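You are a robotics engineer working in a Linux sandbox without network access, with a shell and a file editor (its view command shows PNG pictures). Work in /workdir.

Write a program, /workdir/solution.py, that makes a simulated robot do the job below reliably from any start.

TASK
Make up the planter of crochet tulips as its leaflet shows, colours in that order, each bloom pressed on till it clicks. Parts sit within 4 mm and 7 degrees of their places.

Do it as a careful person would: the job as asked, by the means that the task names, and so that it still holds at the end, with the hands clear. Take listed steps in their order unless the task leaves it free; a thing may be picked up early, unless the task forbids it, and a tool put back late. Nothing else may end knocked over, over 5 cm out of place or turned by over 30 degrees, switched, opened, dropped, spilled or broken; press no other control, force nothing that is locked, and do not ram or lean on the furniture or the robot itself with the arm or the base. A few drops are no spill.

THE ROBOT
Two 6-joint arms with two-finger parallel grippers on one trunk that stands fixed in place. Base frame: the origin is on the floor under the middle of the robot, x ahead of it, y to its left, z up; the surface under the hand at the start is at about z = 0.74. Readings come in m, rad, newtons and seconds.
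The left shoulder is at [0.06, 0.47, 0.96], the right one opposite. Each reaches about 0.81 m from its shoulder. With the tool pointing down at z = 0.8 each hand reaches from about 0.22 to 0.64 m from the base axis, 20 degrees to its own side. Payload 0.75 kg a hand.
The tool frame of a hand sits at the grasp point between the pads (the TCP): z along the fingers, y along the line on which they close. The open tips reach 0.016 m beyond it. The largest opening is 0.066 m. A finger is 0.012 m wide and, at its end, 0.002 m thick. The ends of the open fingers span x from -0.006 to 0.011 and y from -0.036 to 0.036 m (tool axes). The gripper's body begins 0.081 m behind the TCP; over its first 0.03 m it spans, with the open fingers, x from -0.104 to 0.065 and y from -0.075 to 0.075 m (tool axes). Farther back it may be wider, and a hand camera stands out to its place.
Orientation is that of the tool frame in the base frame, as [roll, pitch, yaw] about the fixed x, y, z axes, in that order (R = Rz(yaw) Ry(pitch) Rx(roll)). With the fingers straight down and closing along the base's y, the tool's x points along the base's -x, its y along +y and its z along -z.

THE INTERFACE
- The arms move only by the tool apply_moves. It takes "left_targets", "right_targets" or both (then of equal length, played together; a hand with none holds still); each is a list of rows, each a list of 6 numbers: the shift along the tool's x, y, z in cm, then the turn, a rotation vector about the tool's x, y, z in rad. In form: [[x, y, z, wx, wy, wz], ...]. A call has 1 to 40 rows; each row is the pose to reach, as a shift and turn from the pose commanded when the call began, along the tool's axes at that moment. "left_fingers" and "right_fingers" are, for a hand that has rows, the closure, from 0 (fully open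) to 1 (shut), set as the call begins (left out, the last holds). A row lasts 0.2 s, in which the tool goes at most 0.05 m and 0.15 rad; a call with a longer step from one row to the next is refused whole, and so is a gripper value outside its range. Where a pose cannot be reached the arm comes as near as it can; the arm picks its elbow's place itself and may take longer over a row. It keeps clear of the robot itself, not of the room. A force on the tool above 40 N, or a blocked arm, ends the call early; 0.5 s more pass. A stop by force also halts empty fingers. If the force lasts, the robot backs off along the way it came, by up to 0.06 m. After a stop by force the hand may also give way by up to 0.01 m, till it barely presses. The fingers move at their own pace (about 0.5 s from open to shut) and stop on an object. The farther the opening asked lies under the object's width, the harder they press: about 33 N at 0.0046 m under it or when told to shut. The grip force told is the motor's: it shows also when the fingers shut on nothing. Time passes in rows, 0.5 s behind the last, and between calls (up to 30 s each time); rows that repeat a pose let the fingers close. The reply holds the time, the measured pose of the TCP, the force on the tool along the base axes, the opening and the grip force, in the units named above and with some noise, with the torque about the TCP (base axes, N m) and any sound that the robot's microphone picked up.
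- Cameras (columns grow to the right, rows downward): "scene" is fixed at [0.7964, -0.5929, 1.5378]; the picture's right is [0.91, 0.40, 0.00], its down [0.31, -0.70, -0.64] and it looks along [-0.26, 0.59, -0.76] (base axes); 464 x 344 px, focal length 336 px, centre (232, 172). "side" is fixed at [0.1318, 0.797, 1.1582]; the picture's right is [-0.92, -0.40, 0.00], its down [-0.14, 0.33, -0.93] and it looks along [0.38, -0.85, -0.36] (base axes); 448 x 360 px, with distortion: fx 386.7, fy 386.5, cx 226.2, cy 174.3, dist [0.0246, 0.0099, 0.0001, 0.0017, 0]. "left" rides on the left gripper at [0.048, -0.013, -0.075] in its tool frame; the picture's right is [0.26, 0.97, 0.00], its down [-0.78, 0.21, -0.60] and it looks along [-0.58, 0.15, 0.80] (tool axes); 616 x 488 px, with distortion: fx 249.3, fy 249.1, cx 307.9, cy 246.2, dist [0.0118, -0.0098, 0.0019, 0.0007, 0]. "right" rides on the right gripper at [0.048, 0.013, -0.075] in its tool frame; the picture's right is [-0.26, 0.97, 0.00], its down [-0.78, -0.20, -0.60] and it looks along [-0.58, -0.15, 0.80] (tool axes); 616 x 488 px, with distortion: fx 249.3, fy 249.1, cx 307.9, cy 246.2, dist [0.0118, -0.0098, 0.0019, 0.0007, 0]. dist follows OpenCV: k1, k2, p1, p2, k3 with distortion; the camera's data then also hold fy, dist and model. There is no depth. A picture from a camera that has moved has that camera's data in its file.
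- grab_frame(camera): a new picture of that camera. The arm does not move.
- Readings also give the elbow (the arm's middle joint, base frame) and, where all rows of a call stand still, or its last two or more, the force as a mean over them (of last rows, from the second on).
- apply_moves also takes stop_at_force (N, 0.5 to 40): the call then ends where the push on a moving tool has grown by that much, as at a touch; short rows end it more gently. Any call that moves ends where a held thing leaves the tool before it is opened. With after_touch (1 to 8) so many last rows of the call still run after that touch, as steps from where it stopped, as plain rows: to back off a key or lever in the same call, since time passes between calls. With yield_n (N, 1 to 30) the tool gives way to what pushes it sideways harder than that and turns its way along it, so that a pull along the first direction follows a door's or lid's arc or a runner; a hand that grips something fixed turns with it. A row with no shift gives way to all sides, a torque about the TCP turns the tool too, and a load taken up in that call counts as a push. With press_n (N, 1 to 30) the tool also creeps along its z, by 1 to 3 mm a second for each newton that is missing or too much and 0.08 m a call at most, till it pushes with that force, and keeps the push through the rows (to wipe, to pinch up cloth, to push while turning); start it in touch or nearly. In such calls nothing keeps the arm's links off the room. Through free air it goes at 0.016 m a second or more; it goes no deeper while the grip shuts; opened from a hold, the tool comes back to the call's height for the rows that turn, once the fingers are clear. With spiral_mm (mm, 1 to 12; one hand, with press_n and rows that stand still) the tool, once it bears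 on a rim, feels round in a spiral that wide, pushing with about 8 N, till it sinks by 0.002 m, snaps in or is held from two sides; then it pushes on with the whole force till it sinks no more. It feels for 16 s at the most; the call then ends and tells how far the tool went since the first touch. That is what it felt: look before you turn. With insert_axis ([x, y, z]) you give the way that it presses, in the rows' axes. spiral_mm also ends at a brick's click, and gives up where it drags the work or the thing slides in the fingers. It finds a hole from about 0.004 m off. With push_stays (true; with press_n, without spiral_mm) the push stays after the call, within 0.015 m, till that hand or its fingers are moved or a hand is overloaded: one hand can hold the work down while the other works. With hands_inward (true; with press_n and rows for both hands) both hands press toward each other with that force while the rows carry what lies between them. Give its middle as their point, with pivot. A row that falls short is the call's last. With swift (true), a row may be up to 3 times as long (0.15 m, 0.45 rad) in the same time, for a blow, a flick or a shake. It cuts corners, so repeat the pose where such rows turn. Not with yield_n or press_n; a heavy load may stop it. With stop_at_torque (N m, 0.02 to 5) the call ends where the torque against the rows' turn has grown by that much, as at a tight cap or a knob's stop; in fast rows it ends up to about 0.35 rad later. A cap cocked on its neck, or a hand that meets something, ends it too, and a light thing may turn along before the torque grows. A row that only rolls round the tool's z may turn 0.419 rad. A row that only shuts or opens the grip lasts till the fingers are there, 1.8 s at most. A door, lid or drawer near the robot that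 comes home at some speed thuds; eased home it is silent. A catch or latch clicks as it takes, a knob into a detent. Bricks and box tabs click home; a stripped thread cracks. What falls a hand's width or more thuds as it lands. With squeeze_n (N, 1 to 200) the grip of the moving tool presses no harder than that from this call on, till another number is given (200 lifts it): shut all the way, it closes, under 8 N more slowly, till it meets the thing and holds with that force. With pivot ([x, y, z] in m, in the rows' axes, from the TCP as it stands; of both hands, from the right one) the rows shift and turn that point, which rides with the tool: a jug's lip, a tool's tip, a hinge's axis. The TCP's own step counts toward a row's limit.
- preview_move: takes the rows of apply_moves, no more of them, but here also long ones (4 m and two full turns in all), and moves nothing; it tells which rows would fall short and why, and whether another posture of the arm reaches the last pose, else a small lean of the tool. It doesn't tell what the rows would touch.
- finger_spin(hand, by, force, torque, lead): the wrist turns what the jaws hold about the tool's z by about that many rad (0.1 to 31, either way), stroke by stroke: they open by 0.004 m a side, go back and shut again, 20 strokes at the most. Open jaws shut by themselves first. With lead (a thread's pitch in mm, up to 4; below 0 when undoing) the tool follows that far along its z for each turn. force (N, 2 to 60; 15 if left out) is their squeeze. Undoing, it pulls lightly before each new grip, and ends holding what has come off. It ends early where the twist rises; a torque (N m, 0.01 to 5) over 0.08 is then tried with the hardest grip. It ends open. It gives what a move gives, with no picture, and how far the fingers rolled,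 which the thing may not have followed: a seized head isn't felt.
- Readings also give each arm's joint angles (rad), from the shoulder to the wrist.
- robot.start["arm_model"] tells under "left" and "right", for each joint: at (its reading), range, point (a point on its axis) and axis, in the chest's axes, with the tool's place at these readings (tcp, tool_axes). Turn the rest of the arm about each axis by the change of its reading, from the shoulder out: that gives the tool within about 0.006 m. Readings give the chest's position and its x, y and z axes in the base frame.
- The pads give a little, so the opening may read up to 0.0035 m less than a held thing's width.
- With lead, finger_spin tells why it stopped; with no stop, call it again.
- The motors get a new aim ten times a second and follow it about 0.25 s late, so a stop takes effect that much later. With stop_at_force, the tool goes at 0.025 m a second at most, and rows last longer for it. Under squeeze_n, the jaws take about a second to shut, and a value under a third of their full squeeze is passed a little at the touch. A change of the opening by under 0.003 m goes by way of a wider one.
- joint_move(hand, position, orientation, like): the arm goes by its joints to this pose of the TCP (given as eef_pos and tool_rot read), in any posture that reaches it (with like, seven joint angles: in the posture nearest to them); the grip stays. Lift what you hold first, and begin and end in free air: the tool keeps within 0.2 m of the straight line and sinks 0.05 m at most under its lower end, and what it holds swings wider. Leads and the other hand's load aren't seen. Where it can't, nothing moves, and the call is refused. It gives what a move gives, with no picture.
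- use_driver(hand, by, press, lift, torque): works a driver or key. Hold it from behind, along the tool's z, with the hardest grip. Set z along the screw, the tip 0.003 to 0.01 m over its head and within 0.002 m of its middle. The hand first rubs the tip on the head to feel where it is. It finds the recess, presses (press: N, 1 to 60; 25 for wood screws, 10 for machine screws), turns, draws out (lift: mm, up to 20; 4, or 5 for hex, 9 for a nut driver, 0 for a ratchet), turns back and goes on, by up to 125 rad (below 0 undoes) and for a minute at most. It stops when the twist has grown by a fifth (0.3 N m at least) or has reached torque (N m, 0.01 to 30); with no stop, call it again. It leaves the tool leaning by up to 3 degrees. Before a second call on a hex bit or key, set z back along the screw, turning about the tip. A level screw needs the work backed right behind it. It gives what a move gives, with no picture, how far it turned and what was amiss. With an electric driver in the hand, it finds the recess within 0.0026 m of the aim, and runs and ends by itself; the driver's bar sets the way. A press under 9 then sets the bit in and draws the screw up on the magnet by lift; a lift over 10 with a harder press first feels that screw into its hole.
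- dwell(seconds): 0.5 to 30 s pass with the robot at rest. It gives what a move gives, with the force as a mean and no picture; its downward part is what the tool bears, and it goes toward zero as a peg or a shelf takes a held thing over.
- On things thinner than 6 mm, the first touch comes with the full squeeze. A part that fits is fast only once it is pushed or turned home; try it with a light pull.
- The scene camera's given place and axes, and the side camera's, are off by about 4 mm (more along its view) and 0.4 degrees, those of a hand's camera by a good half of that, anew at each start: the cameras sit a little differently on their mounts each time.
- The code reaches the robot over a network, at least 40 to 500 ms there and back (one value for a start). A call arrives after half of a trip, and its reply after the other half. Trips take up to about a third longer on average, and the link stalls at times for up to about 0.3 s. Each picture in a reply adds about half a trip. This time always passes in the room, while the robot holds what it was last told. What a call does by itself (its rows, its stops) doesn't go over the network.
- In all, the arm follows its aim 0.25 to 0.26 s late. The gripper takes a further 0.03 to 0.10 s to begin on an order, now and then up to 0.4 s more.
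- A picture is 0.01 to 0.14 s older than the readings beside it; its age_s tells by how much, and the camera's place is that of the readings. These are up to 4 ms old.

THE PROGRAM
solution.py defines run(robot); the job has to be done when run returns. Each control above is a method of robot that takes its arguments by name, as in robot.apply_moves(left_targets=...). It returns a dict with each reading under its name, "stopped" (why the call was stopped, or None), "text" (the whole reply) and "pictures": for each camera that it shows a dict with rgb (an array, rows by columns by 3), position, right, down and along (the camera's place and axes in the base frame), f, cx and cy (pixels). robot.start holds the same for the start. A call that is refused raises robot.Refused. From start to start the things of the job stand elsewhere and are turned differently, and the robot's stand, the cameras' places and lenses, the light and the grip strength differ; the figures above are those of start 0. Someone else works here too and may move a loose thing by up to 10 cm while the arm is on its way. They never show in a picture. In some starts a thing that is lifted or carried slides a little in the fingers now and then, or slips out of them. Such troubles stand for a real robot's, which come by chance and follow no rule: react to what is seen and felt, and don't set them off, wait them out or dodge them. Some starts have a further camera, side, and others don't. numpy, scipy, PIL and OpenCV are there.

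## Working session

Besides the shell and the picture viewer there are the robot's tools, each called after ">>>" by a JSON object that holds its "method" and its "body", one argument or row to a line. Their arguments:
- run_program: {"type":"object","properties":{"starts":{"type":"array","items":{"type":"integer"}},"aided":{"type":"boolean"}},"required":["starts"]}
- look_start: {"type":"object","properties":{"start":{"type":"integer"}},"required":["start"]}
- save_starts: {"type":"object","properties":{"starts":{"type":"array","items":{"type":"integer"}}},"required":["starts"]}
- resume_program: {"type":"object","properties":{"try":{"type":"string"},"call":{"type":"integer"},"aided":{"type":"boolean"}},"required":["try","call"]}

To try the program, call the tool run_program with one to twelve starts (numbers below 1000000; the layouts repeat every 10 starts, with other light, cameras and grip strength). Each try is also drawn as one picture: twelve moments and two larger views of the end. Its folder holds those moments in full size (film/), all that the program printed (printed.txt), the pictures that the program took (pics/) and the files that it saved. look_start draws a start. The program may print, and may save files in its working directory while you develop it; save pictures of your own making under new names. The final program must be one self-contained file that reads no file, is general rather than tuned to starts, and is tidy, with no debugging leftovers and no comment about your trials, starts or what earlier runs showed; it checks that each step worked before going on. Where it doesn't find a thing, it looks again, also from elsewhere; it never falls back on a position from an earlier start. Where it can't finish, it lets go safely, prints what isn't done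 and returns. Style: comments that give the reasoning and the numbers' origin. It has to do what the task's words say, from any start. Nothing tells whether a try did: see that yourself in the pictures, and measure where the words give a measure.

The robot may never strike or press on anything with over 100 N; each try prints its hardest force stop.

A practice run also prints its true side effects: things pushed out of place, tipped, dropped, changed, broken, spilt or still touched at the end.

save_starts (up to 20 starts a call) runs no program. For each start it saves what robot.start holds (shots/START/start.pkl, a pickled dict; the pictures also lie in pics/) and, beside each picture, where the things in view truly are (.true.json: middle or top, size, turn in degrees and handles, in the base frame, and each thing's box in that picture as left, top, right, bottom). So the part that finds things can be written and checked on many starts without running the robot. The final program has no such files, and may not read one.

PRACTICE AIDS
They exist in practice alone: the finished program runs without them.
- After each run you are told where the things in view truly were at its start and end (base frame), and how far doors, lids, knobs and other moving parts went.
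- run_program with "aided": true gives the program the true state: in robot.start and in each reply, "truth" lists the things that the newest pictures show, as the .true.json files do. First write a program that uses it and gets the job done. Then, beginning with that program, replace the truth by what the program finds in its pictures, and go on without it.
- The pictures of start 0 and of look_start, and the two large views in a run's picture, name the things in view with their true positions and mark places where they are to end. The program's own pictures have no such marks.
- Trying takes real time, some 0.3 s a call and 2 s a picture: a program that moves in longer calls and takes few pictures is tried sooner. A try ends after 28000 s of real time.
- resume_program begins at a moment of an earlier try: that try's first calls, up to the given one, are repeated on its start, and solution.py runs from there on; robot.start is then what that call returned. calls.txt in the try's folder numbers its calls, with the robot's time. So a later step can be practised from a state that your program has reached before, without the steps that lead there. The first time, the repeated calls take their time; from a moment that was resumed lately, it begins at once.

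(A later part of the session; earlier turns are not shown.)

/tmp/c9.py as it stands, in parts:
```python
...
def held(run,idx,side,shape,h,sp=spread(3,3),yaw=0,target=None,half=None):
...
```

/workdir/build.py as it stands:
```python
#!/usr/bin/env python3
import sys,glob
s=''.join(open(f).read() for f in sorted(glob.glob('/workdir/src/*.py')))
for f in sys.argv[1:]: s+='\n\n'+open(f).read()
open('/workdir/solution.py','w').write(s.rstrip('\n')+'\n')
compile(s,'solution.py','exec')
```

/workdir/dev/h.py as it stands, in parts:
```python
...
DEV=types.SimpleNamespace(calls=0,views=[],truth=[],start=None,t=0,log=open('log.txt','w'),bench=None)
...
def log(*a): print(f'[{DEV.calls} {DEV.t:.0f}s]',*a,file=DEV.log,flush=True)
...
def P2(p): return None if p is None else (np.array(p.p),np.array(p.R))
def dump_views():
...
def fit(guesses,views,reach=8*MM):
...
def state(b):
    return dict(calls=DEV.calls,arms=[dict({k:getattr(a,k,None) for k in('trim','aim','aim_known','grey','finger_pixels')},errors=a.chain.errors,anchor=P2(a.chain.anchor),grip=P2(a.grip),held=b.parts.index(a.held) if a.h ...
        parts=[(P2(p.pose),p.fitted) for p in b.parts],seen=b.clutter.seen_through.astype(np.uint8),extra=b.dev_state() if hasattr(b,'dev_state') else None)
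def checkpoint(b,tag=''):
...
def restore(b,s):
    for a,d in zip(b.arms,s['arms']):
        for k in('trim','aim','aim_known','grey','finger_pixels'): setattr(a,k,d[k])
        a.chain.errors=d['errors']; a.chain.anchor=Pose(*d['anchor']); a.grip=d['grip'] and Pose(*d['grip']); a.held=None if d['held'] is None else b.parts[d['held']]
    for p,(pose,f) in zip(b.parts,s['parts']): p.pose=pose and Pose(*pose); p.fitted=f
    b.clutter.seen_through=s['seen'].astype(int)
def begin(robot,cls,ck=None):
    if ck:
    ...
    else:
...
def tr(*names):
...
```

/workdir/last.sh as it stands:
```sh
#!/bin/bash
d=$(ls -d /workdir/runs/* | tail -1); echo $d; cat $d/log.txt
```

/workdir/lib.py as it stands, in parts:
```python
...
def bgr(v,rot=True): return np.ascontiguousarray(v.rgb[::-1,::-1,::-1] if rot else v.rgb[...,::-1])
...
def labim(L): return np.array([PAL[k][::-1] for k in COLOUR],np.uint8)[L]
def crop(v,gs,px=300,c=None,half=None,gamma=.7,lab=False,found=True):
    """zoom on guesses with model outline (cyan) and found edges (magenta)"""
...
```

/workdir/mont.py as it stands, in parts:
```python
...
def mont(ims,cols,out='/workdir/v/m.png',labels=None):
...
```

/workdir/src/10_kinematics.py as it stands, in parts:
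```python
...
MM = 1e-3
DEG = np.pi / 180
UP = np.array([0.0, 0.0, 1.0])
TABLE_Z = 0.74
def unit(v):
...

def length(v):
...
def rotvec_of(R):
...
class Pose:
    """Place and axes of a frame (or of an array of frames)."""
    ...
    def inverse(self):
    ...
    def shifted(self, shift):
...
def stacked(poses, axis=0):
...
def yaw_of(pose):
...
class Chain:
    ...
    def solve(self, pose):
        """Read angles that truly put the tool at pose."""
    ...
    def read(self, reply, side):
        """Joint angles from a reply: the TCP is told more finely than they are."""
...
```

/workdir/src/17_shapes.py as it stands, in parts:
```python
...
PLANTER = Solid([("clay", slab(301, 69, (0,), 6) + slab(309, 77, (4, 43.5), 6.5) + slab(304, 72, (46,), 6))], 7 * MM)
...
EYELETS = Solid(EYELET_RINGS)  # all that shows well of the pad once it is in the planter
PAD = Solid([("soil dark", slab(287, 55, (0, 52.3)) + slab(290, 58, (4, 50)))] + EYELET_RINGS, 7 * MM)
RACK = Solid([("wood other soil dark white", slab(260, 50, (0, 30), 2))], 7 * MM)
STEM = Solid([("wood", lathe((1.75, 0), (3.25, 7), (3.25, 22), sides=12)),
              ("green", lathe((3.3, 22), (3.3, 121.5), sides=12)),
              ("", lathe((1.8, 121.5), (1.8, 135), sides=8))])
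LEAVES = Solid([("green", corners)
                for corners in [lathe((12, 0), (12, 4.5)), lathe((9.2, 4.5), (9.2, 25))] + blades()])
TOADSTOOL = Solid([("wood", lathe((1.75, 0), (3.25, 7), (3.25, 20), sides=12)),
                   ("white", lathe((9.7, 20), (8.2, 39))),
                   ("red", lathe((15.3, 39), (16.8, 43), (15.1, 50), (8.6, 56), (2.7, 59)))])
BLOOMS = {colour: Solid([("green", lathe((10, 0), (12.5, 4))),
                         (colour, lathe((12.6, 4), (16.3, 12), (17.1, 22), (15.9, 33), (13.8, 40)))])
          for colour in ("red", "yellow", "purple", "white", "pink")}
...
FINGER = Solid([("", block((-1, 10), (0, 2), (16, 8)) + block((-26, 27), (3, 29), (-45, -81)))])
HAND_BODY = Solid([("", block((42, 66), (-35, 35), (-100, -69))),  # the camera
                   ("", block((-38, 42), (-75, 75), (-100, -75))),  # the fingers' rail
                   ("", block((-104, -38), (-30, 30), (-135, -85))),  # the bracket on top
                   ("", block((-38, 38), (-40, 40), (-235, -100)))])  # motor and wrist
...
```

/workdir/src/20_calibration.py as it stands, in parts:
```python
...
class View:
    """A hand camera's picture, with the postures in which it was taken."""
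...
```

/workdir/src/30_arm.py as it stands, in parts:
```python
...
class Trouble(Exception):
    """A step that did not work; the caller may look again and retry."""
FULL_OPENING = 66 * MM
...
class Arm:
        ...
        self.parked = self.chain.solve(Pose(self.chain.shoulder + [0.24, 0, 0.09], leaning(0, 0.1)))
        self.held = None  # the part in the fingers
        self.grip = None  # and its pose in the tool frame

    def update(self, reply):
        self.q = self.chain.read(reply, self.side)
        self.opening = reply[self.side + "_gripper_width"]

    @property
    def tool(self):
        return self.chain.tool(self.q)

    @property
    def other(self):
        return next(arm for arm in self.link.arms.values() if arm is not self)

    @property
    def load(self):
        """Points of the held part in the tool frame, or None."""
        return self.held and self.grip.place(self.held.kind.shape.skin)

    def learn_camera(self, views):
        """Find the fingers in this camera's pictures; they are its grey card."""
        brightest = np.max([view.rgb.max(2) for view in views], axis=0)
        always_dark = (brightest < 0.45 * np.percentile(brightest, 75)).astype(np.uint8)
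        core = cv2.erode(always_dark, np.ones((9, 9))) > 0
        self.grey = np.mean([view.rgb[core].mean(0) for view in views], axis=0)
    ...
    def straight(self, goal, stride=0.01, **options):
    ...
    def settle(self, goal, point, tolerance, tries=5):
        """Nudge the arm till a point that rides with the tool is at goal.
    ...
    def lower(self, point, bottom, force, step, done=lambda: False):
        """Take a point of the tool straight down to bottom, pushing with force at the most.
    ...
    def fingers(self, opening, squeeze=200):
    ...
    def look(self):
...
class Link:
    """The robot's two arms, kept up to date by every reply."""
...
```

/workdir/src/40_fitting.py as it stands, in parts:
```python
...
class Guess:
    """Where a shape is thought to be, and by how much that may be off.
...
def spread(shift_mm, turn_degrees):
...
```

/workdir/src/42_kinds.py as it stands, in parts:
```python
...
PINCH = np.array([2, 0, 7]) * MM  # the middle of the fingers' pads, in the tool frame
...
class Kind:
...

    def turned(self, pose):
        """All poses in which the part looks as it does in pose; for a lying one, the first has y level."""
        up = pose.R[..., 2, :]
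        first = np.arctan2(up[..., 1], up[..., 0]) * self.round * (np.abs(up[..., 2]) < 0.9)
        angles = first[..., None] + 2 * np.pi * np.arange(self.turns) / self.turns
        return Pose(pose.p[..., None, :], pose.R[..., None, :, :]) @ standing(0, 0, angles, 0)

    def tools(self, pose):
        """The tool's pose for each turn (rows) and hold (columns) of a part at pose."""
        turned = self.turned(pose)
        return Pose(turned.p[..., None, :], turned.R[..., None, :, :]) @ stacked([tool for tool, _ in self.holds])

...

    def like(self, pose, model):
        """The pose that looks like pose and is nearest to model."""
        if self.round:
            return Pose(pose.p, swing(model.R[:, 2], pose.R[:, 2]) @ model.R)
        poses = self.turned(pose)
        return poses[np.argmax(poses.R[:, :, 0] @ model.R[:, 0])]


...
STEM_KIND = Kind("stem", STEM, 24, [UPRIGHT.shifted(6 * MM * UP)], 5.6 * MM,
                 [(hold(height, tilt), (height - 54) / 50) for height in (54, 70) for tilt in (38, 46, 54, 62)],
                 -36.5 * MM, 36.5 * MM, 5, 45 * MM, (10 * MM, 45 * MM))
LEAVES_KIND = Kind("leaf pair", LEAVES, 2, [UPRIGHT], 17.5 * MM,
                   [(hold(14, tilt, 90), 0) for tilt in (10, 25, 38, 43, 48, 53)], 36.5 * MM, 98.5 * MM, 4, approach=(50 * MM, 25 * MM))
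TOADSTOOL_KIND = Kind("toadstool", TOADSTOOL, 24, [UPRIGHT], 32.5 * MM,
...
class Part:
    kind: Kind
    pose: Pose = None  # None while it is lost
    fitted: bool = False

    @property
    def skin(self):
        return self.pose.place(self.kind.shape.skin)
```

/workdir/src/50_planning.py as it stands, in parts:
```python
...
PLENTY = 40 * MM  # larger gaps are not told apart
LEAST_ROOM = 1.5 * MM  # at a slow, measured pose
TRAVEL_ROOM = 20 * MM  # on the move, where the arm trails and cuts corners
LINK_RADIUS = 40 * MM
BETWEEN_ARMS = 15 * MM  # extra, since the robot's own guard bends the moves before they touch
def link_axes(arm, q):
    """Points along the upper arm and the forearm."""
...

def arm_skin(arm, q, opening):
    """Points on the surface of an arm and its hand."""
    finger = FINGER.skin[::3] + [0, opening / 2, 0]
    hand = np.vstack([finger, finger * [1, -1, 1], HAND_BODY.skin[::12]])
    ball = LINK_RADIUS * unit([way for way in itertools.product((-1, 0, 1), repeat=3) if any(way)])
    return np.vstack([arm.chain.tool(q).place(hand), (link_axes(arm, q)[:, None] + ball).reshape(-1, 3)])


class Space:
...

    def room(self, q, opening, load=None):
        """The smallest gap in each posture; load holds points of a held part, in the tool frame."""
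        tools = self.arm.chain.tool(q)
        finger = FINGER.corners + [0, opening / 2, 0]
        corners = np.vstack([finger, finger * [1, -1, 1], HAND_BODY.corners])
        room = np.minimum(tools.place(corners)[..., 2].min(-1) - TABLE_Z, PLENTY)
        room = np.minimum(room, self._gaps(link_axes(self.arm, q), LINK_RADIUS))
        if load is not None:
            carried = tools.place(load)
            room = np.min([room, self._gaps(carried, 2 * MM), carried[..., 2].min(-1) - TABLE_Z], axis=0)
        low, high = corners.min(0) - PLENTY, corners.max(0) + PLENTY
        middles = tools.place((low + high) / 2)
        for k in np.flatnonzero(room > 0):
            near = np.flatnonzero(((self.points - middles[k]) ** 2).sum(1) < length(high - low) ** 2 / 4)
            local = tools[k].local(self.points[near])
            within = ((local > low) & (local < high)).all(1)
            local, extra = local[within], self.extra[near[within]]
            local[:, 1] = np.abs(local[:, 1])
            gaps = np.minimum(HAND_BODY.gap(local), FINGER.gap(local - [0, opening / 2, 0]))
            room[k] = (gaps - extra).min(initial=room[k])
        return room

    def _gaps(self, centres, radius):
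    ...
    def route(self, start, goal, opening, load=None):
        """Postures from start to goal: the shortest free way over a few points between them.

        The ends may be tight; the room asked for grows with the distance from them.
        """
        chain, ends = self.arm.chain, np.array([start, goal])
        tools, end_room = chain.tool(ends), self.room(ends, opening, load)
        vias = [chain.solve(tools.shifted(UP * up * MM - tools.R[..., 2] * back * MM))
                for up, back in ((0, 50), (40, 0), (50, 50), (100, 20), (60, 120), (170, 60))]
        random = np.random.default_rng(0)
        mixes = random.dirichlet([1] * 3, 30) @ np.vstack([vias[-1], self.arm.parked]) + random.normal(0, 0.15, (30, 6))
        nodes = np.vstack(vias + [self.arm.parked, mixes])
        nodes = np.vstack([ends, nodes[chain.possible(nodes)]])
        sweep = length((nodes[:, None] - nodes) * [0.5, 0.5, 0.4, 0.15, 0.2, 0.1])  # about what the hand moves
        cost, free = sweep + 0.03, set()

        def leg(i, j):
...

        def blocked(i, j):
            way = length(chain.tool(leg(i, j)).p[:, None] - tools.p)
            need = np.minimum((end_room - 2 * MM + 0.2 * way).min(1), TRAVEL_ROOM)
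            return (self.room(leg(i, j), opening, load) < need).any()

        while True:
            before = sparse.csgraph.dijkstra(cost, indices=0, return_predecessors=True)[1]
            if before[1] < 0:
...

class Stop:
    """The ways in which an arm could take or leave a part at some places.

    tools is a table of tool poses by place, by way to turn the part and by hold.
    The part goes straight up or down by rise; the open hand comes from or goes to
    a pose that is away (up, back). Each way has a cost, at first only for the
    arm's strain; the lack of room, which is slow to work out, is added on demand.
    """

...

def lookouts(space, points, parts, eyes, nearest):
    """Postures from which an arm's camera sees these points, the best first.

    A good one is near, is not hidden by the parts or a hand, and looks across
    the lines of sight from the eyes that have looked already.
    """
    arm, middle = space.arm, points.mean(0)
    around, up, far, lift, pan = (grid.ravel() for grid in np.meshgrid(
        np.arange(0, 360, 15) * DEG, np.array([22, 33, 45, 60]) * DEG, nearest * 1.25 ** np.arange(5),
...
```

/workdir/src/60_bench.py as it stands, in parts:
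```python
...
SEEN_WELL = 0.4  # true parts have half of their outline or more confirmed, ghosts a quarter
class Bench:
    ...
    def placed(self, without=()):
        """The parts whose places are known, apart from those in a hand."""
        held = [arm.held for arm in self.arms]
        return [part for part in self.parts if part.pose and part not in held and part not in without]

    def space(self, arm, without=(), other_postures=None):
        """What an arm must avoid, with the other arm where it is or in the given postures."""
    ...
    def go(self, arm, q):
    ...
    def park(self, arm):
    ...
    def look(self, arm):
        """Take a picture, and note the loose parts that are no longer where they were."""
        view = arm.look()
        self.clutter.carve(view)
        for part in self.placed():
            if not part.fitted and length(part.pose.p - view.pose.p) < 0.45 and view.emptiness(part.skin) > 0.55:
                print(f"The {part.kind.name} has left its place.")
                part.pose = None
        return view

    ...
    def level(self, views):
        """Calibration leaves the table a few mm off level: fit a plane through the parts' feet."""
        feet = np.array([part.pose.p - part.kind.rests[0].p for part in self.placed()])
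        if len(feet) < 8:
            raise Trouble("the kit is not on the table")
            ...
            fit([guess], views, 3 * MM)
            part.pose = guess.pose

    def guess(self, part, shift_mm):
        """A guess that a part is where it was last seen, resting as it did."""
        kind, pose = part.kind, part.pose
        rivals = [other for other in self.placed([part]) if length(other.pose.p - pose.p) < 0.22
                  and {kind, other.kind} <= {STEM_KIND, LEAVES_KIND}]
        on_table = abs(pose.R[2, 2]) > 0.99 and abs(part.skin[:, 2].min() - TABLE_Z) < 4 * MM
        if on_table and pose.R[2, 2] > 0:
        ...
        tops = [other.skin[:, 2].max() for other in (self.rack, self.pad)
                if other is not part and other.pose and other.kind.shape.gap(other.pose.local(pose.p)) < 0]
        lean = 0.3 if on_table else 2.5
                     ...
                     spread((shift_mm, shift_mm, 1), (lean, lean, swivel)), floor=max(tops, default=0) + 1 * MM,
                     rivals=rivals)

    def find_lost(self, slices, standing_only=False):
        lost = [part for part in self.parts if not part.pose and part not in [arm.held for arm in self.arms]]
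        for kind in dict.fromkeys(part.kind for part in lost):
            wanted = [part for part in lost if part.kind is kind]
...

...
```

```bash
cd /workdir; python3 - <<'EOF'
p='src/50_planning.py'; s=open(p).read()
a=s.index('class Stop:'); b=s.index('def lookouts')
s=s[:a]+'''WITHDRAWAL = (12 * MM, 40 * MM)  # an opened hand leaves by so much up and back


def backed_off(tools, away):
    return tools.shifted(UP * away[0] - tools.R[..., 2] * away[1])


class Stop:
    """The ways in which an arm could take a part from some places, or leave it there.

    There is a way for each place, each turn in which the part looks the same and
    each hold. At first a way costs only the arm's strain; the lack of room, which
    is slow to work out, is added on demand.
    """

    def __init__(self, arm, kind, places, holds, rise=None):
        """Without rise the part is taken; else it is brought down from so high above."""
        self.arm, self.kind, self.holds, self.checked = arm, kind, holds, set()
        self.rise, self.away, self.opening = (kind.lift, kind.approach, kind.wide) if rise is None \\
            else (rise, WITHDRAWAL, kind.loose)
        self.places = kind.turned(places)
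        chain, tools = arm.chain, self.places[:, :, None] @ holds
        near = length(tools.p - chain.hand * tools.R[..., 2] - chain.shoulder) < chain.upper + chain.fore
        sensible = near & (tools.R[..., 2, 2] < -0.25) & (np.abs(tools.R[..., 2, 1]) < 0.2)  # from above, jaws level
        q = self.postures(tools[sensible])
        # Where the wrist would spin on so short a way, it is nearly straight in between.
        smooth = np.abs(q - q[:, :1]).max((1, 2), initial=0) < 1.2
        strain = chain.strain(q)
        self.cost = np.full(sensible.shape, np.inf)
        self.cost[sensible] = np.where(smooth, (strain[:, 0] + strain.max(1)) / 2, np.inf)

    def postures(self, tools):
        """At the part, on the open hand's way (two) and on the part's way straight up (three)."""
        poses = [backed_off(tools, np.multiply(self.away, share)) for share in (0, 0.35, 1)]
        poses += [tools.shifted(UP * self.rise * share) for share in (0.15, 0.5, 1)]
        return self.arm.chain.solve(stacked(poses, tools.p.ndim - 1))

    def check(self, space, way):
        q = self.postures(self.places[way[:2]] @ self.holds[way[2]])
        room = min(space.room(q[:3], self.opening).min(), space.room(q[3:], self.kind.width).min())
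        self.cost[way] += np.inf if room < LEAST_ROOM else 3 * max(1 - room / (14 * MM), 0) ** 2
        self.checked.add(way)


@dataclass
class Move:
    """The first move of a plan: an arm takes a part at source and leaves it at target."""
    cost: float = np.inf  # of the whole plan
    arm: Arm = None
    hold: Pose = None
    source: Pose = None
    target: Pose = None
    last: bool = True


def first_move(spaces, dislike, starts, goals, goal_cost=0.0, puts=(), picks=(), stage_cost=0.0):
    """The cheapest plan from starts to goals, with up to two rests on the table between.

    spaces, starts, goals, puts and picks have an entry for each arm; a grip is
    an arm together with a hold. Room is checked only along the best plan so far.
    """
    def costs(stops):
        return np.concatenate([stop.cost.min(1) for stop in stops], axis=1)  # by place and grip

    def way(stops, place, grip):
        side, hold = divmod(grip, len(dislike) // len(spaces))
        return side, stops[side], (place, stops[side].cost[place, :, hold].argmin(), hold)

    dislike = np.tile(dislike, len(spaces))
    while True:
        start, goal = costs(starts)[0] + dislike, costs(goals) + np.reshape(goal_cost, (-1, 1))
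        onward, resting = [goal.min(0)], []
        if puts:
            put, pick = costs(puts), costs(picks) + dislike
            for _ in range(2):
                resting.append((pick + onward[-1]).min(1) + stage_cost)
                onward.append(np.minimum(onward[0], (put + resting[-1][:, None]).min(0)))
        grip = (start + onward[-1]).argmin()
        total, plan = start[grip] + onward[-1][grip], [way(starts, 0, grip)]
        if np.isinf(total):
            return Move()
        for left in reversed(range(len(resting))):
            if onward[left + 1][grip] < onward[0][grip]:
                place = (put[:, grip] + resting[left]).argmin()
                plan.append(way(puts, place, grip))
                grip = (pick[place] + onward[left]).argmin()
                plan.append(way(picks, place, grip))
        plan.append(way(goals, goal[:, grip].argmin(), grip))
        unchecked = [(side, stop, index) for side, stop, index in plan[:1] + plan[:0:-1] if index not in stop.checked]
        if not unchecked:
            (_, start, source), (_, end, target) = plan[:2]
            return Move(total, start.arm, start.holds[source[2]], start.places[source[:2]], end.places[target[:2]],
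                        len(plan) == 2)
        side, stop, index = unchecked[0]
        stop.check(spaces[side], index)


'''+s[b:]
s=s.replace('''        def blocked(i, j):
            way = length(chain.tool(leg(i, j)).p[:, None] - tools.p)
            need = np.minimum((end_room - 2 * MM + 0.2 * way).min(1), TRAVEL_ROOM)
            return (self.room(leg(i, j), opening, load) < need).any()
''','''        def blocked(i, j):
            q = leg(i, j)
            way = chain.tool(q).p[:, None] - tools.p
            need = np.minimum((end_room - 2 * MM + 0.2 * length(way)).min(1), TRAVEL_ROOM)
            high = np.minimum((end_height - 10 * MM + 0.5 * length(way[..., :2])).min(1), TRAVEL_HEIGHT)
            return (self.height(q, opening, load) < high).any() or (self.room(q, opening, load) < need).any()
''')
s=s.replace('''        tools, end_room = chain.tool(ends), self.room(ends, opening, load)
''','''        tools, end_room, end_height = chain.tool(ends), self.room(ends, opening, load), self.height(ends, opening, load)
''')
s=s.replace('''        The ends may be tight; the room asked for grows with the distance from them.
''','''        The ends may be tight and low; the room and the height asked for grow with the distance from them.
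''')
s=s.replace('''    def room(self, q, opening, load=None):
        """The smallest gap in each posture; load holds points of a held part, in the tool frame."""
        tools = self.arm.chain.tool(q)
        finger = FINGER.corners + [0, opening / 2, 0]
        corners = np.vstack([finger, finger * [1, -1, 1], HAND_BODY.corners])
        room = np.minimum(tools.place(corners)[..., 2].min(-1) - TABLE_Z, PLENTY)
        room = np.minimum(room, self._gaps(link_axes(self.arm, q), LINK_RADIUS))
        if load is not None:
            carried = tools.place(load)
            room = np.min([room, self._gaps(carried, 2 * MM), carried[..., 2].min(-1) - TABLE_Z], axis=0)
''','''    def height(self, q, opening, load=None):
        """The gap over the table in each posture; load holds points of a held part, in the tool frame."""
        points = np.vstack([hand_corners(opening)] + [load] * (load is not None))
        return self.arm.chain.tool(q).place(points)[..., 2].min(-1) - TABLE_Z

    def room(self, q, opening, load=None):
        """The smallest gap to anything in each posture."""
        tools, corners = self.arm.chain.tool(q), hand_corners(opening)
        room = np.minimum(self.height(q, opening, load), self._gaps(link_axes(self.arm, q), LINK_RADIUS))
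        room = np.minimum(room, PLENTY if load is None else self._gaps(tools.place(load), 2 * MM).clip(max=PLENTY))
''')
s=s.replace('''def arm_skin(''','''def hand_corners(opening):
    finger = FINGER.corners + [0, opening / 2, 0]
    return np.vstack([finger, finger * [1, -1, 1], HAND_BODY.corners])


def arm_skin(''')
s=s.replace('''LINK_RADIUS =''','''TRAVEL_HEIGHT = 85 * MM  # over the tallest loose part, which someone may have moved
LINK_RADIUS =''',1)
open(p,'w').write(s)

p='src/42_kinds.py'; s=open(p).read()
a=s.index('    def tools(self, pose):'); b=s.index('    def like(')
s=s[:a]+s[b:]
s=s.replace('''    def turned(self, pose):''','''    @property
    def wide(self):
        """The opening with which the hand comes to take it."""
        return min(self.width + 16 * MM, FULL_OPENING)

    @property
    def loose(self):
        """The opening with which the hand leaves it."""
        return min(self.width + 8 * MM, FULL_OPENING)

    def turned(self, pose):''')
s=s.replace('hold(14, tilt, 90)','hold(17, tilt, 90)')
s=s.replace('''    pose: Pose = None  # None while it is lost
    fitted: bool = False
''','''    pose: Pose = None  # where it was last seen
    lost: bool = True
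    fitted: bool = False
''')
open(p,'w').write(s)

p='src/30_arm.py'; s=open(p).read()
s=s.replace('''        return self.held and self.grip.place(self.held.kind.shape.skin)''','''        skin = self.held and self.held.kind.shape.skin
        return self.held and self.grip.place(skin[::1 + len(skin) // 600])''')
open(p,'w').write(s)

p='src/60_bench.py'; s=open(p).read()
s=s.replace('if part.pose and part not in held and part not in without','if not part.lost and part not in held and part not in without')
s=s.replace('''                part.pose = None
''','''                part.lost = True
''')
s=s.replace('if other is not part and other.pose and','if other is not part and not other.lost and')
s=s.replace('''        lost = [part for part in self.parts if not part.pose and part not in [arm.held for arm in self.arms]]
''','''        lost = [part for part in self.parts if part.lost]
''')
s=s.replace('''                part.pose = guess.pose

    def watch''','''                self.update(part, guess.pose)

    def update(self, part, pose):
        """Note where a part is. All that is fitted rides with the planter and the pad."""
        if part is self.planter and part.pose or part is self.pad and part.fitted:
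            shift = part.kind.like(pose, part.pose) @ part.pose.inverse()
            for rider in self.parts:
                if rider.fitted or rider is self.planter:
                    rider.pose = shift @ rider.pose
        else:
            part.pose = pose
        part.lost = False

    def watch''')
open(p,'w').write(s)

p='dev/h.py'; s=open(p).read()
s=s.replace("parts=[(P2(p.pose),p.fitted) for p in b.parts]","parts=[(P2(p.pose),p.fitted,p.lost) for p in b.parts]")
s=s.replace("for p,(pose,f) in zip(b.parts,s['parts']): p.pose=pose and Pose(*pose); p.fitted=f","for p,(pose,f,*l) in zip(b.parts,s['parts']): p.pose=pose and Pose(*pose); p.fitted=f; p.lost=l[0] if l else False")
open(p,'w').write(s)
EOF
cat > src/70_handling.py <<'EOF'


# ----------------------------------------------------------------------------
# Handling: taking a part, setting it down, fitting it, dragging the planter
# ----------------------------------------------------------------------------

class Worker(Bench):
    def measure(self, part, views, shift_mm=4):
        """Place a part more exactly. If the views don't confirm it, it is lost."""
        guess = self.guess(part, shift_mm)
        fit([guess], views, 2 * shift_mm * MM)
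        if guess.agreement < SEEN_WELL:
            part.lost = True
            raise Trouble(f"the {part.kind.name} is not where it was")
        self.update(part, guess.pose)

    def held_guess(self, arm, floor=0.0):
        """A guess that a part sits in the fingers as it did. It may swing about the line on which they close."""
        tool, part = arm.tool, arm.held
        pose, across = tool @ arm.grip, tool.R[:, 1]
        ahead = unit(np.cross(across, pose.R[:, 2]))
        frame = Pose(tool.place(PINCH), np.c_[ahead, across, np.cross(ahead, across)])
        swivel = 8 if part.kind is LEAVES_KIND else 1
        return Guess(part.kind.shape, pose, spread((2.5, 1.2, 2.5), (1.5, 4, swivel)), frame, floor,
                     self.rivals(part, pose))

    def grasp(self, part, move):
        """Shut a hand on a part, after a last look at it."""
        arm, kind = move.arm, part.kind
        self.park(arm.other)
        arm.fingers(kind.wide)
        self.go(arm, arm.chain.solve(backed_off(move.source @ move.hold, kind.approach)))
        self.measure(part, [self.look(arm)])
        source = kind.like(part.pose, move.source)
        tool = source @ move.hold
        arm.straight(backed_off(tool, np.multiply(kind.approach, 0.35)))
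        arm.straight(tool, stride=0.005)
        if arm.settle(tool.place(PINCH), PINCH, 1 * MM) > 3 * MM:
            raise Trouble(f"something keeps the hand from the {kind.name}")
        grip = arm.tool.inverse() @ source
        arm.fingers(0)
        if abs(arm.opening - kind.width) > 2.5 * MM:
            part.lost = True
            self.let_go(arm, kind, kind.approach)
            raise Trouble(f"the hand missed the {kind.name}")
        # The jaws draw the part to their middle.
        arm.held, arm.grip = part, grip.shifted([0, -grip.place(move.hold.place(PINCH))[1], 0])

    def take(self, part, move):
        arm = move.arm
        self.grasp(part, move)
        arm.straight(arm.tool.shifted(UP * part.kind.lift), stride=0.006)
        guess = self.held_guess(arm)
        fit([guess], [self.look(arm)], 5 * MM)
        if guess.agreement > SEEN_WELL:
            arm.grip = arm.tool.inverse() @ guess.pose

    def let_go(self, arm, kind, away=WITHDRAWAL):
        if arm.held:
            arm.held.pose, arm.held = arm.tool @ arm.grip, None
        arm.fingers(kind.loose)
        arm.straight(backed_off(arm.tool, away), stride=0.006)

    def set_down(self, arm, target):
        part, tool = arm.held, target @ arm.grip.inverse()
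        self.go(arm, arm.chain.solve(tool.shifted(UP * SETTING_RISE)))
        self.look(arm)
        arm.straight(tool.shifted(UP * 4 * MM), stride=0.005, relax=False)
        arm.lower(arm.grip.p, target.p, 2, 3 * MM)
        self.let_go(arm, part.kind)
        part.pose = target
        self.measure(part, [self.look(arm)])
EOF
python3 - <<'EOF'
p='/workdir/src/60_bench.py'; s=open(p).read()
s=s.replace('''        rivals = [other for other in self.placed([part]) if length(other.pose.p - pose.p) < 0.22
                  and {kind, other.kind} <= {STEM_KIND, LEAVES_KIND}]
''','')
s=s.replace("rivals=rivals)","rivals=self.rivals(part, pose))")
s=s.replace('''    def guess(self, part, shift_mm):''','''    def rivals(self, part, pose):
        """The green things near a green part, whose outlines can't be told from its own."""
        return [other for other in self.placed([part]) if length(other.pose.p - pose.p) < 0.22
                and {part.kind, other.kind} <= {STEM_KIND, LEAVES_KIND}]

    def guess(self, part, shift_mm):''')
open(p,'w').write(s)
p='/workdir/src/50_planning.py'; s=open(p).read()
s=s.replace("WITHDRAWAL = (12","SETTING_RISE = 30 * MM  # a part is set down on the table from so high\nWITHDRAWAL = (12")
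open(p,'w').write(s)
EOF
cat > dev/e1.py <<'EOF'
def run(robot):
    b=begin(robot,Worker,'034_start1/ck66.pkl'); L=b.arms[0]
    try:
        leaves=[p for p in b.parts if p.kind is LEAVES_KIND]
        for part,rel,tilt in ((leaves[0],90,43),(leaves[3],50,43),(leaves[3],0,43),(leaves[0],0,53)):
            H=stacked([hold(17,tilt,rel),hold(17,tilt,180-rel)]); st=Stop(L,LEAVES_KIND,part.pose[None],H)
            i=np.unravel_index(st.cost.argmin(),st.cost.shape); log('TRY',rel,tilt,st.cost.ravel(),part.pose.p/MM,yaw_of(part.pose)/DEG)
            m=Move(0,L,H[i[2]],st.places[i[:2]],st.places[i[:2]])
            try:
                b.take(part,m); log('opening',L.opening/MM,'grip err',(L.grip@m.hold).p/MM,rotvec_of((m.hold@L.grip).R)/DEG); tr('leaf')
                b.set_down(L,m.target); log('down',part.pose.p/MM,yaw_of(part.pose)/DEG); tr('leaf')
            except Trouble as t:
                log('TROUBLE',t,L.opening/MM); b.look(L); tr('leaf'); part.lost=False
    finally: dump_views()
EOF
cat >> lib.py <<'EOF'
SHAPES=dict(PLANTER=PLANTER,PAD=PAD,EYELETS=EYELETS,RACK=RACK,STEM=STEM,LEAVES=LEAVES,TOADSTOOL=TOADSTOOL,**BLOOMS)
def rundir(r):
    return sorted(glob.glob(f'/workdir/runs/{r}*' if r else '/workdir/runs/*'))[-1]
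def load(r=''):
    d=pickle.load(open(rundir(r)+'/views.pkl','rb')); link=Link(types.SimpleNamespace(start=d['start'])); V=[]
    for a,s in zip(link.arms.values(),d['state']['arms']):
        a.chain.errors=s['errors']; a.chain.anchor=Pose(*s['anchor']); a.grey=s['grey']; a.finger_pixels=s['finger_pixels']
    for x in d['views']:
        v=View.__new__(View); v.__dict__.update(x); v.pose=Pose(*x['pose']); v.arm=link.arms[x['side']]; v.other=(v.arm.other,*x['oq']); V.append(v)
    return link,V,d['state']
def guesses(rec,before=False):
    return [Guess(SHAPES[n],Pose(*(b if before else p)),sp,Pose(*f),fl,[types.SimpleNamespace(kind=types.SimpleNamespace(shape=SHAPES[k]),pose=Pose(*q)) for k,q in rv]) for n,p,b,sp,f,fl,rv in rec]
EOF
cat > sv.py <<'EOF'
#!/usr/bin/env python3
# sv.py RUN cols px idx...   (idx: N = whole picture, Nf = crop on last fit, Nl = labels, N.k f = k-th fit)
exec(open('/workdir/lib.py').read())
link,V,st=load(sys.argv[1].strip('-')); cols,px=int(sys.argv[2]),int(sys.argv[3]); ims=[]; labs=[]; toks=[]
for a in sys.argv[4:]:
    suf=a.lstrip('0123456789:.-'); core=a[:len(a)-len(suf)]
    toks+=[(str(i),suf) for i in range(len(V))[slice(*[int(x) if x else None for x in core.split(':')])]] if ':' in core else [(core,suf)]
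for core,suf in toks:
    i,k=(core.split('.')+['-1'])[:2]; v=V[int(i)]
    if suf and v.fits and 'w' not in suf:
        G=guesses(v.fits[int(k)],'b' in suf); half=None
        if 'z' in suf: im=crop(v,G,px,c=G[0].pose.p,half=.035,lab='l' in suf)
        else: im=crop(v,G,px,lab='l' in suf)
    else:
        im=labim(v.labels)[::-1,::-1] if 'l' in suf else (255*(bgr(v)/255.)**.75).astype(np.uint8)
        im=cv2.resize(np.ascontiguousarray(im),(px,px*488//616),interpolation=cv2.INTER_AREA)
    ims.append(im); labs.append(f'{int(i)%len(V)}{v.arm.side[0]} c{v.call}')
mont(ims,cols,labels=labs)
EOF
chmod +x sv.py; ./build.py dev/h.py dev/e1.py
```

```text
(no output)
```

>>> {"method": "resume_program", "body": {
  "try": "034_start1",
  "call": 66,
  "aided": true
}}

```text
start 1: the program ran to its end; ended at 157 s after 25 calls; force stops 0; side effects: none; picture: runs/035_start1/film.png
truly, at the start (base frame, m): clay planter middle [0.601, 0.064, 0.763], turned 85.0 degrees; soil pad middle [0.485, 0.097, 0.766], turned -96.0 degrees; tulip stem middle [0.51, 0.31, 0.814], turned -90.0 degrees; leaf pair middle [0.288, 0.41, 0.776], turned -72.0 degrees; tulip stem middle [0.549, 0.309, 0.814], turned -90.0 degrees; leaf pair middle [0.451, 0.423, 0.776], turned -60.0 degrees; tulip stem middle [0.595, 0.307, 0.814], turned -90.0 degrees; leaf pair middle [0.39, 0.31, 0.776], turned 175.0 degrees; tulip stem middle [0.633, 0.308, 0.814], turned -90.0 degrees; leaf pair middle [0.744, 0.375, 0.776], turned -23.0 degrees; tulip stem middle [0.677, 0.305, 0.814], turned -90.0 degrees; leaf pair middle [0.615, 0.446, 0.776], turned -19.0 degrees; crochet toadstool middle [0.385, 0.078, 0.769], turned 136.0 degrees; tulip bloom middle [0.642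, -0.243, 0.76], turned -20.0 degrees; tulip bloom middle [0.406, -0.049, 0.76], turned 102.0 degrees; tulip bloom middle [0.444, -0.116, 0.76], turned -36.0 degrees
truly, at the end (base frame, m): clay planter middle [0.601, 0.064, 0.763], turned 85.0 degrees; soil pad middle [0.485, 0.097, 0.766], turned -96.0 degrees; tulip stem middle [0.51, 0.31, 0.814], turned -90.0 degrees; leaf pair middle [0.288, 0.41, 0.776], turned -72.0 degrees; tulip stem middle [0.549, 0.309, 0.814], turned -90.0 degrees; leaf pair middle [0.451, 0.423, 0.776], turned -60.0 degrees; tulip stem middle [0.595, 0.307, 0.814], turned -90.0 degrees; leaf pair middle [0.391, 0.311, 0.776], turned 175.0 degrees; tulip stem middle [0.633, 0.308, 0.814], turned -90.0 degrees; leaf pair middle [0.744, 0.375, 0.776], turned -23.0 degrees; tulip stem middle [0.677, 0.305, 0.814], turned -90.0 degrees; leaf pair middle [0.615, 0.446, 0.776], turned -19.0 degrees; crochet toadstool middle [0.385, 0.078, 0.769], turned 136.0 degrees; tulip bloom middle [0.642, -0.243, 0.76], turned -20.0 degrees; tulip bloom middle [0.406, -0.049, 0.76], turned 102.0 degrees; tulip bloom middle [0.444, -0.116, 0.76], turned -36.0 degrees
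```

```bash
cd /workdir; ./last.sh; ./sv.py - 4 400 : 
```

```text
/workdir/runs/035_start1
[67 119s] TRY 90 43 [0. 0. 0. 0.] [389.4 311.6 740.6] -4.7991397046842765
[70 125s]   fit [0] LEAVES a0.92 s205 d[-0.8 -1.5  1.1] r[-0.  -0.2 -0.1] q0.5
[76 135s]   fit [1] LEAVES a0.68 s127 d[-0.5  0.1 -0.7] r[-1.9  0.  -0.1] q0.5
[76 135s] opening 17.4 grip err [-0.6  0.6  1.8] [-1.9 -0.3 -0.2]
[76 135s]    truth leaf pair [0.288, 0.41, 0.776] yaw -72.0 tilt 0 [0.74, 0.812]
[76 135s]    truth leaf pair [0.451, 0.423, 0.776] yaw -60.0 tilt 0 [0.74, 0.812]
[76 135s]    truth leaf pair [0.389, 0.31, 0.807] yaw 175.0 tilt 0 [0.771, 0.843]
[76 135s]    truth leaf pair [0.744, 0.375, 0.776] yaw -23.0 tilt 0 [0.74, 0.812]
[76 135s]    truth leaf pair [0.615, 0.446, 0.776] yaw -19.0 tilt 0 [0.74, 0.812]
[85 147s]   fit [3] LEAVES a0.92 s189 d[ 0.8 -1.7  1. ] r[ 0.1 -0.1  0.1] q0.6
[85 147s] down [390.1 309.9 741. ] -4.671438553050799
[85 147s]    truth leaf pair [0.288, 0.41, 0.776] yaw -72.0 tilt 0 [0.74, 0.812]
[85 147s]    truth leaf pair [0.451, 0.423, 0.776] yaw -60.0 tilt 0 [0.74, 0.812]
[85 147s]    truth leaf pair [0.391, 0.311, 0.776] yaw 175.0 tilt 0 [0.74, 0.812]
[85 147s]    truth leaf pair [0.744, 0.375, 0.776] yaw -23.0 tilt 0 [0.74, 0.812]
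[85 147s]    truth leaf pair [0.615, 0.446, 0.776] yaw -19.0 tilt 0 [0.74, 0.812]
[85 147s] TRY 50 43 [inf  0. inf  0.] [450.4 424.4 740.5] 119.84074098476196
[86 148s] TROUBLE there is no free way for the left arm 33.300000000000004
[87 148s]    truth leaf pair [0.288, 0.41, 0.776] yaw -72.0 tilt 0 [0.74, 0.812]
[87 148s]    truth leaf pair [0.451, 0.423, 0.776] yaw -60.0 tilt 0 [0.74, 0.812]
[87 148s]    truth leaf pair [0.391, 0.311, 0.776] yaw 175.0 tilt 0 [0.74, 0.812]
[87 148s]    truth leaf pair [0.744, 0.375, 0.776] yaw -23.0 tilt 0 [0.74, 0.812]
[87 148s]    truth leaf pair [0.615, 0.446, 0.776] yaw -19.0 tilt 0 [0.74, 0.812]
[87 148s] TRY 0 43 [0.1 0.  0.  0.1] [450.4 424.4 740.5] 119.84074098476196
[88 150s] TROUBLE there is no free way for the left arm 33.300000000000004
[89 150s]    truth leaf pair [0.288, 0.41, 0.776] yaw -72.0 tilt 0 [0.74, 0.812]
[89 150s]    truth leaf pair [0.451, 0.423, 0.776] yaw -60.0 tilt 0 [0.74, 0.812]
[89 150s]    truth leaf pair [0.391, 0.311, 0.776] yaw 175.0 tilt 0 [0.74, 0.812]
[89 150s]    truth leaf pair [0.744, 0.375, 0.776] yaw -23.0 tilt 0 [0.74, 0.812]
[89 150s]    truth leaf pair [0.615, 0.446, 0.776] yaw -19.0 tilt 0 [0.74, 0.812]
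[89 150s] TRY 0 53 [inf 0.9 0.9 inf] [390.1 309.9 741. ] -4.671438553050799
[90 153s] TROUBLE there is no free way for the left arm 33.300000000000004
[91 153s]    truth leaf pair [0.288, 0.41, 0.776] yaw -72.0 tilt 0 [0.74, 0.812]
[91 153s]    truth leaf pair [0.451, 0.423, 0.776] yaw -60.0 tilt 0 [0.74, 0.812]
[91 153s]    truth leaf pair [0.391, 0.311, 0.776] yaw 175.0 tilt 0 [0.74, 0.812]
[91 153s]    truth leaf pair [0.744, 0.375, 0.776] yaw -23.0 tilt 0 [0.74, 0.812]
[91 153s]    truth leaf pair [0.615, 0.446, 0.776] yaw -19.0 tilt 0 [0.74, 0.812]
```

View /workdir/v/m.png

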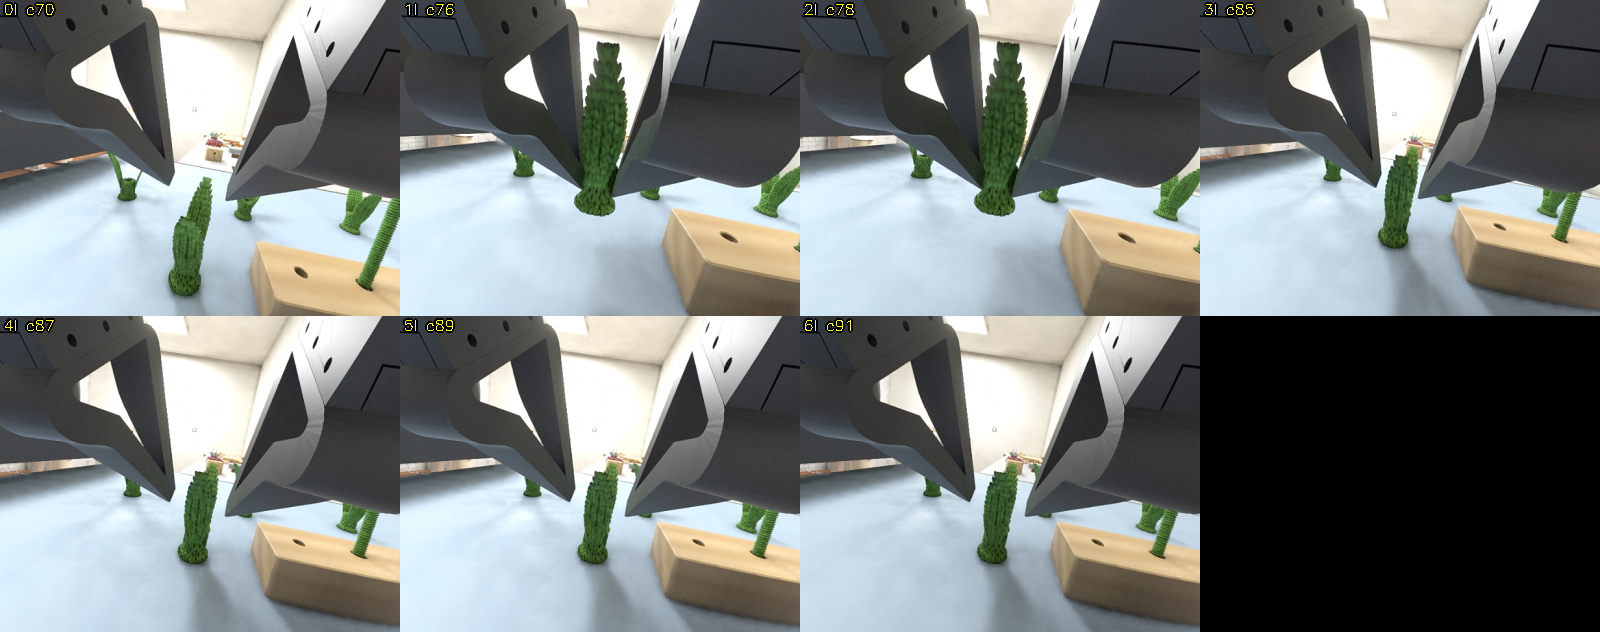

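```bash
cd /workdir; python3 - <<'EOF'
p='src/50_planning.py'; s=open(p).read()
s=s.replace("need = np.minimum((end_room - 2 * MM + 0.2 * length(way)).min(1), TRAVEL_ROOM)","need = np.minimum((end_room - 2 * MM + 0.25 * np.maximum(length(way) - 60 * MM, 0)).min(1), TRAVEL_ROOM)")
s=s.replace("for up, back in ((0, 50), (40, 0), (50, 50), (100, 20), (60, 120), (170, 60))]","for up, back in ((0, 50), (0, 100), (50, 0), (50, 50), (100, 0), (60, 120), (170, 60))]")
open(p,'w').write(s)
p='dev/e1.py'; s=open(p).read()
s=s.replace("((leaves[0],90,43),(leaves[3],50,43),(leaves[3],0,43),(leaves[0],0,53))","((leaves[3],55,43),(leaves[3],0,43),(leaves[0],0,50),(leaves[4],40,15))")
s=s.replace("tr('leaf')","tn(part)")
open(p,'w').write(s)
open('dev/h.py','a').write('''def tn(part):
    p=part.pose.place(part.kind.shape.corners).mean(0); key={'planter':'planter','pad':'pad'}.get(part.kind.name,part.kind.name.split()[-1])
    T=[t for t in DEV.truth if key in t['name']]
    if T: t=min(T,key=lambda t:length(np.array(t['centre'])-p)); log('   truth',t['name'],t['centre'],'yaw',t['yaw'],'tilt',t['tilt'],t['foot_top_z'])
''')
EOF
./build.py dev/h.py dev/e1.py
```

```text
(no output)
```

>>> {"method": "resume_program", "body": {
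  "try": "034_start1",
  "call": 66,
  "aided": true
}}

```text
start 1: the program ran to its end; ended at 198 s after 44 calls; force stops 1, the hardest at 40 N; side effects: tulip leaves1 is still touched; picture: runs/036_start1/film.png
truly, at the start (base frame, m): clay planter middle [0.601, 0.064, 0.763], turned 85.0 degrees; soil pad middle [0.485, 0.097, 0.766], turned -96.0 degrees; tulip stem middle [0.51, 0.31, 0.814], turned -90.0 degrees; leaf pair middle [0.288, 0.41, 0.776], turned -72.0 degrees; tulip stem middle [0.549, 0.309, 0.814], turned -90.0 degrees; leaf pair middle [0.451, 0.423, 0.776], turned -60.0 degrees; tulip stem middle [0.595, 0.307, 0.814], turned -90.0 degrees; leaf pair middle [0.39, 0.31, 0.776], turned 175.0 degrees; tulip stem middle [0.633, 0.308, 0.814], turned -90.0 degrees; leaf pair middle [0.744, 0.375, 0.776], turned -23.0 degrees; tulip stem middle [0.677, 0.305, 0.814], turned -90.0 degrees; leaf pair middle [0.615, 0.446, 0.776], turned -19.0 degrees; crochet toadstool middle [0.385, 0.078, 0.769], turned 136.0 degrees; tulip bloom middle [0.642, -0.243, 0.76], turned -20.0 degrees; tulip bloom middle [0.406, -0.049, 0.76], turned 102.0 degrees; tulip bloom middle [0.444, -0.116, 0.76], turned -36.0 degrees
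truly, at the end (base frame, m): clay planter middle [0.601, 0.064, 0.763], turned 85.0 degrees; soil pad middle [0.485, 0.097, 0.766], turned -96.0 degrees; tulip stem middle [0.506, 0.304, 0.813], turned -98.0 degrees; leaf pair middle [0.315, 0.403, 0.774], turned -93.0 degrees; tulip stem middle [0.555, 0.309, 0.813], turned -91.0 degrees; leaf pair middle [0.482, 0.397, 0.776], turned -146.0 degrees; tulip stem middle [0.595, 0.305, 0.813], turned -90.0 degrees; leaf pair middle [0.388, 0.309, 0.776], turned -177.0 degrees; tulip stem middle [0.633, 0.309, 0.813], turned -90.0 degrees; leaf pair middle [0.744, 0.375, 0.776], turned -23.0 degrees; tulip stem middle [0.677, 0.307, 0.814], turned -90.0 degrees; leaf pair middle [0.615, 0.446, 0.776], turned -19.0 degrees; crochet toadstool middle [0.385, 0.078, 0.769], turned 136.0 degrees; tulip bloom middle [0.642, -0.243, 0.76], turned -20.0 degrees; tulip bloom middle [0.406, -0.049, 0.76], turned 102.0 degrees; tulip bloom middle [0.444, -0.116, 0.76], turned -36.0 degrees
```

```bash
cd /workdir; ./last.sh; ./sv.py - 4 400 : 
```

```text
/workdir/runs/036_start1
[67 119s] TRY 55 43 [inf  0. inf  0.] [450.4 424.4 740.5] 119.84074098476196
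[70 125s]   fit [0] LEAVES a0.91 s235 d[-0.6 -0.1  0.1] r[-0.  -0.1  0.7] q0.6
[76 134s]   fit [1] LEAVES a0.45 s54 d[-1.1  0.2  0.7] r[-2.8  1.9  7.6] q1.6
[76 134s] opening 16.9 grip err [-1.4  0.5  0.2] [-2.9 -1.6  7.8]
[76 134s]    truth leaf pair [0.451, 0.424, 0.808] yaw -44.0 tilt 5 [0.769, 0.847]
[85 147s]   fit [3] LEAVES a0.90 s191 d[ 0.5 -3.3  1. ] r[-0.2 -0.1 17.7] q0.5
[85 147s] down [451.  421.1 741. ] -42.42618956154199
[85 147s]    truth leaf pair [0.453, 0.42, 0.776] yaw -42.0 tilt 0 [0.74, 0.812]
[85 147s] TRY 0 43 [0.  0.3 0.3 0. ] [451.  421.1 741. ] -42.42618956154199
[88 157s]   fit [4] LEAVES a0.95 s276 d[1.5 2.  0. ] r[0.1 0.  0.3] q0.5
[96 172s] TROUBLE the hand missed the leaf pair 25.1
[97 172s]    truth leaf pair [0.482, 0.397, 0.776] yaw -146.0 tilt 0 [0.74, 0.812]
[97 172s] TRY 0 50 [inf  1.  1. inf] [389.4 311.6 740.6] -4.7991397046842765
[100 180s]   fit [6] LEAVES a0.93 s270 d[0.3 0.8 0.1] r[-0.  -0.2  9.5] q0.6
[103 188s]   ! apply_moves ['stopped in row 13 (left hand): the arm was blocked (hand on something outside); the commanded pose is now the measured one']
[103 188s] TROUBLE the left arm was stopped: stopped in row 13 (left hand): the arm was blocked (hand on something outside); the commanded pose is now the measured one 34.0
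[104 188s]    truth leaf pair [0.388, 0.309, 0.776] yaw -177.0 tilt 0 [0.74, 0.812]
[104 188s] TRY 40 15 [inf 0.  inf 0.1] [287.4 411.5 740.2] 108.30021748912318
[107 193s]   fit [8] LEAVES a0.94 s219 d[ 0.5 -0.1 -0.1] r[ 0.1 -0.1  0.2] q0.5
[109 198s]   ! apply_moves ['stopped in row 8 (left hand): the force on the tool passed its limit at 40 N (the readings are from after the stop); the commanded pose is now the measured one']
[109 198s] TROUBLE the left arm was stopped: stopped in row 8 (left hand): the force on the tool passed its limit at 40 N (the readings are from after the stop); the commanded pose is now the measured one 34.2
[110 198s]    truth leaf pair [0.315, 0.403, 0.774] yaw -93.0 tilt 43 [0.722, 0.825]
```

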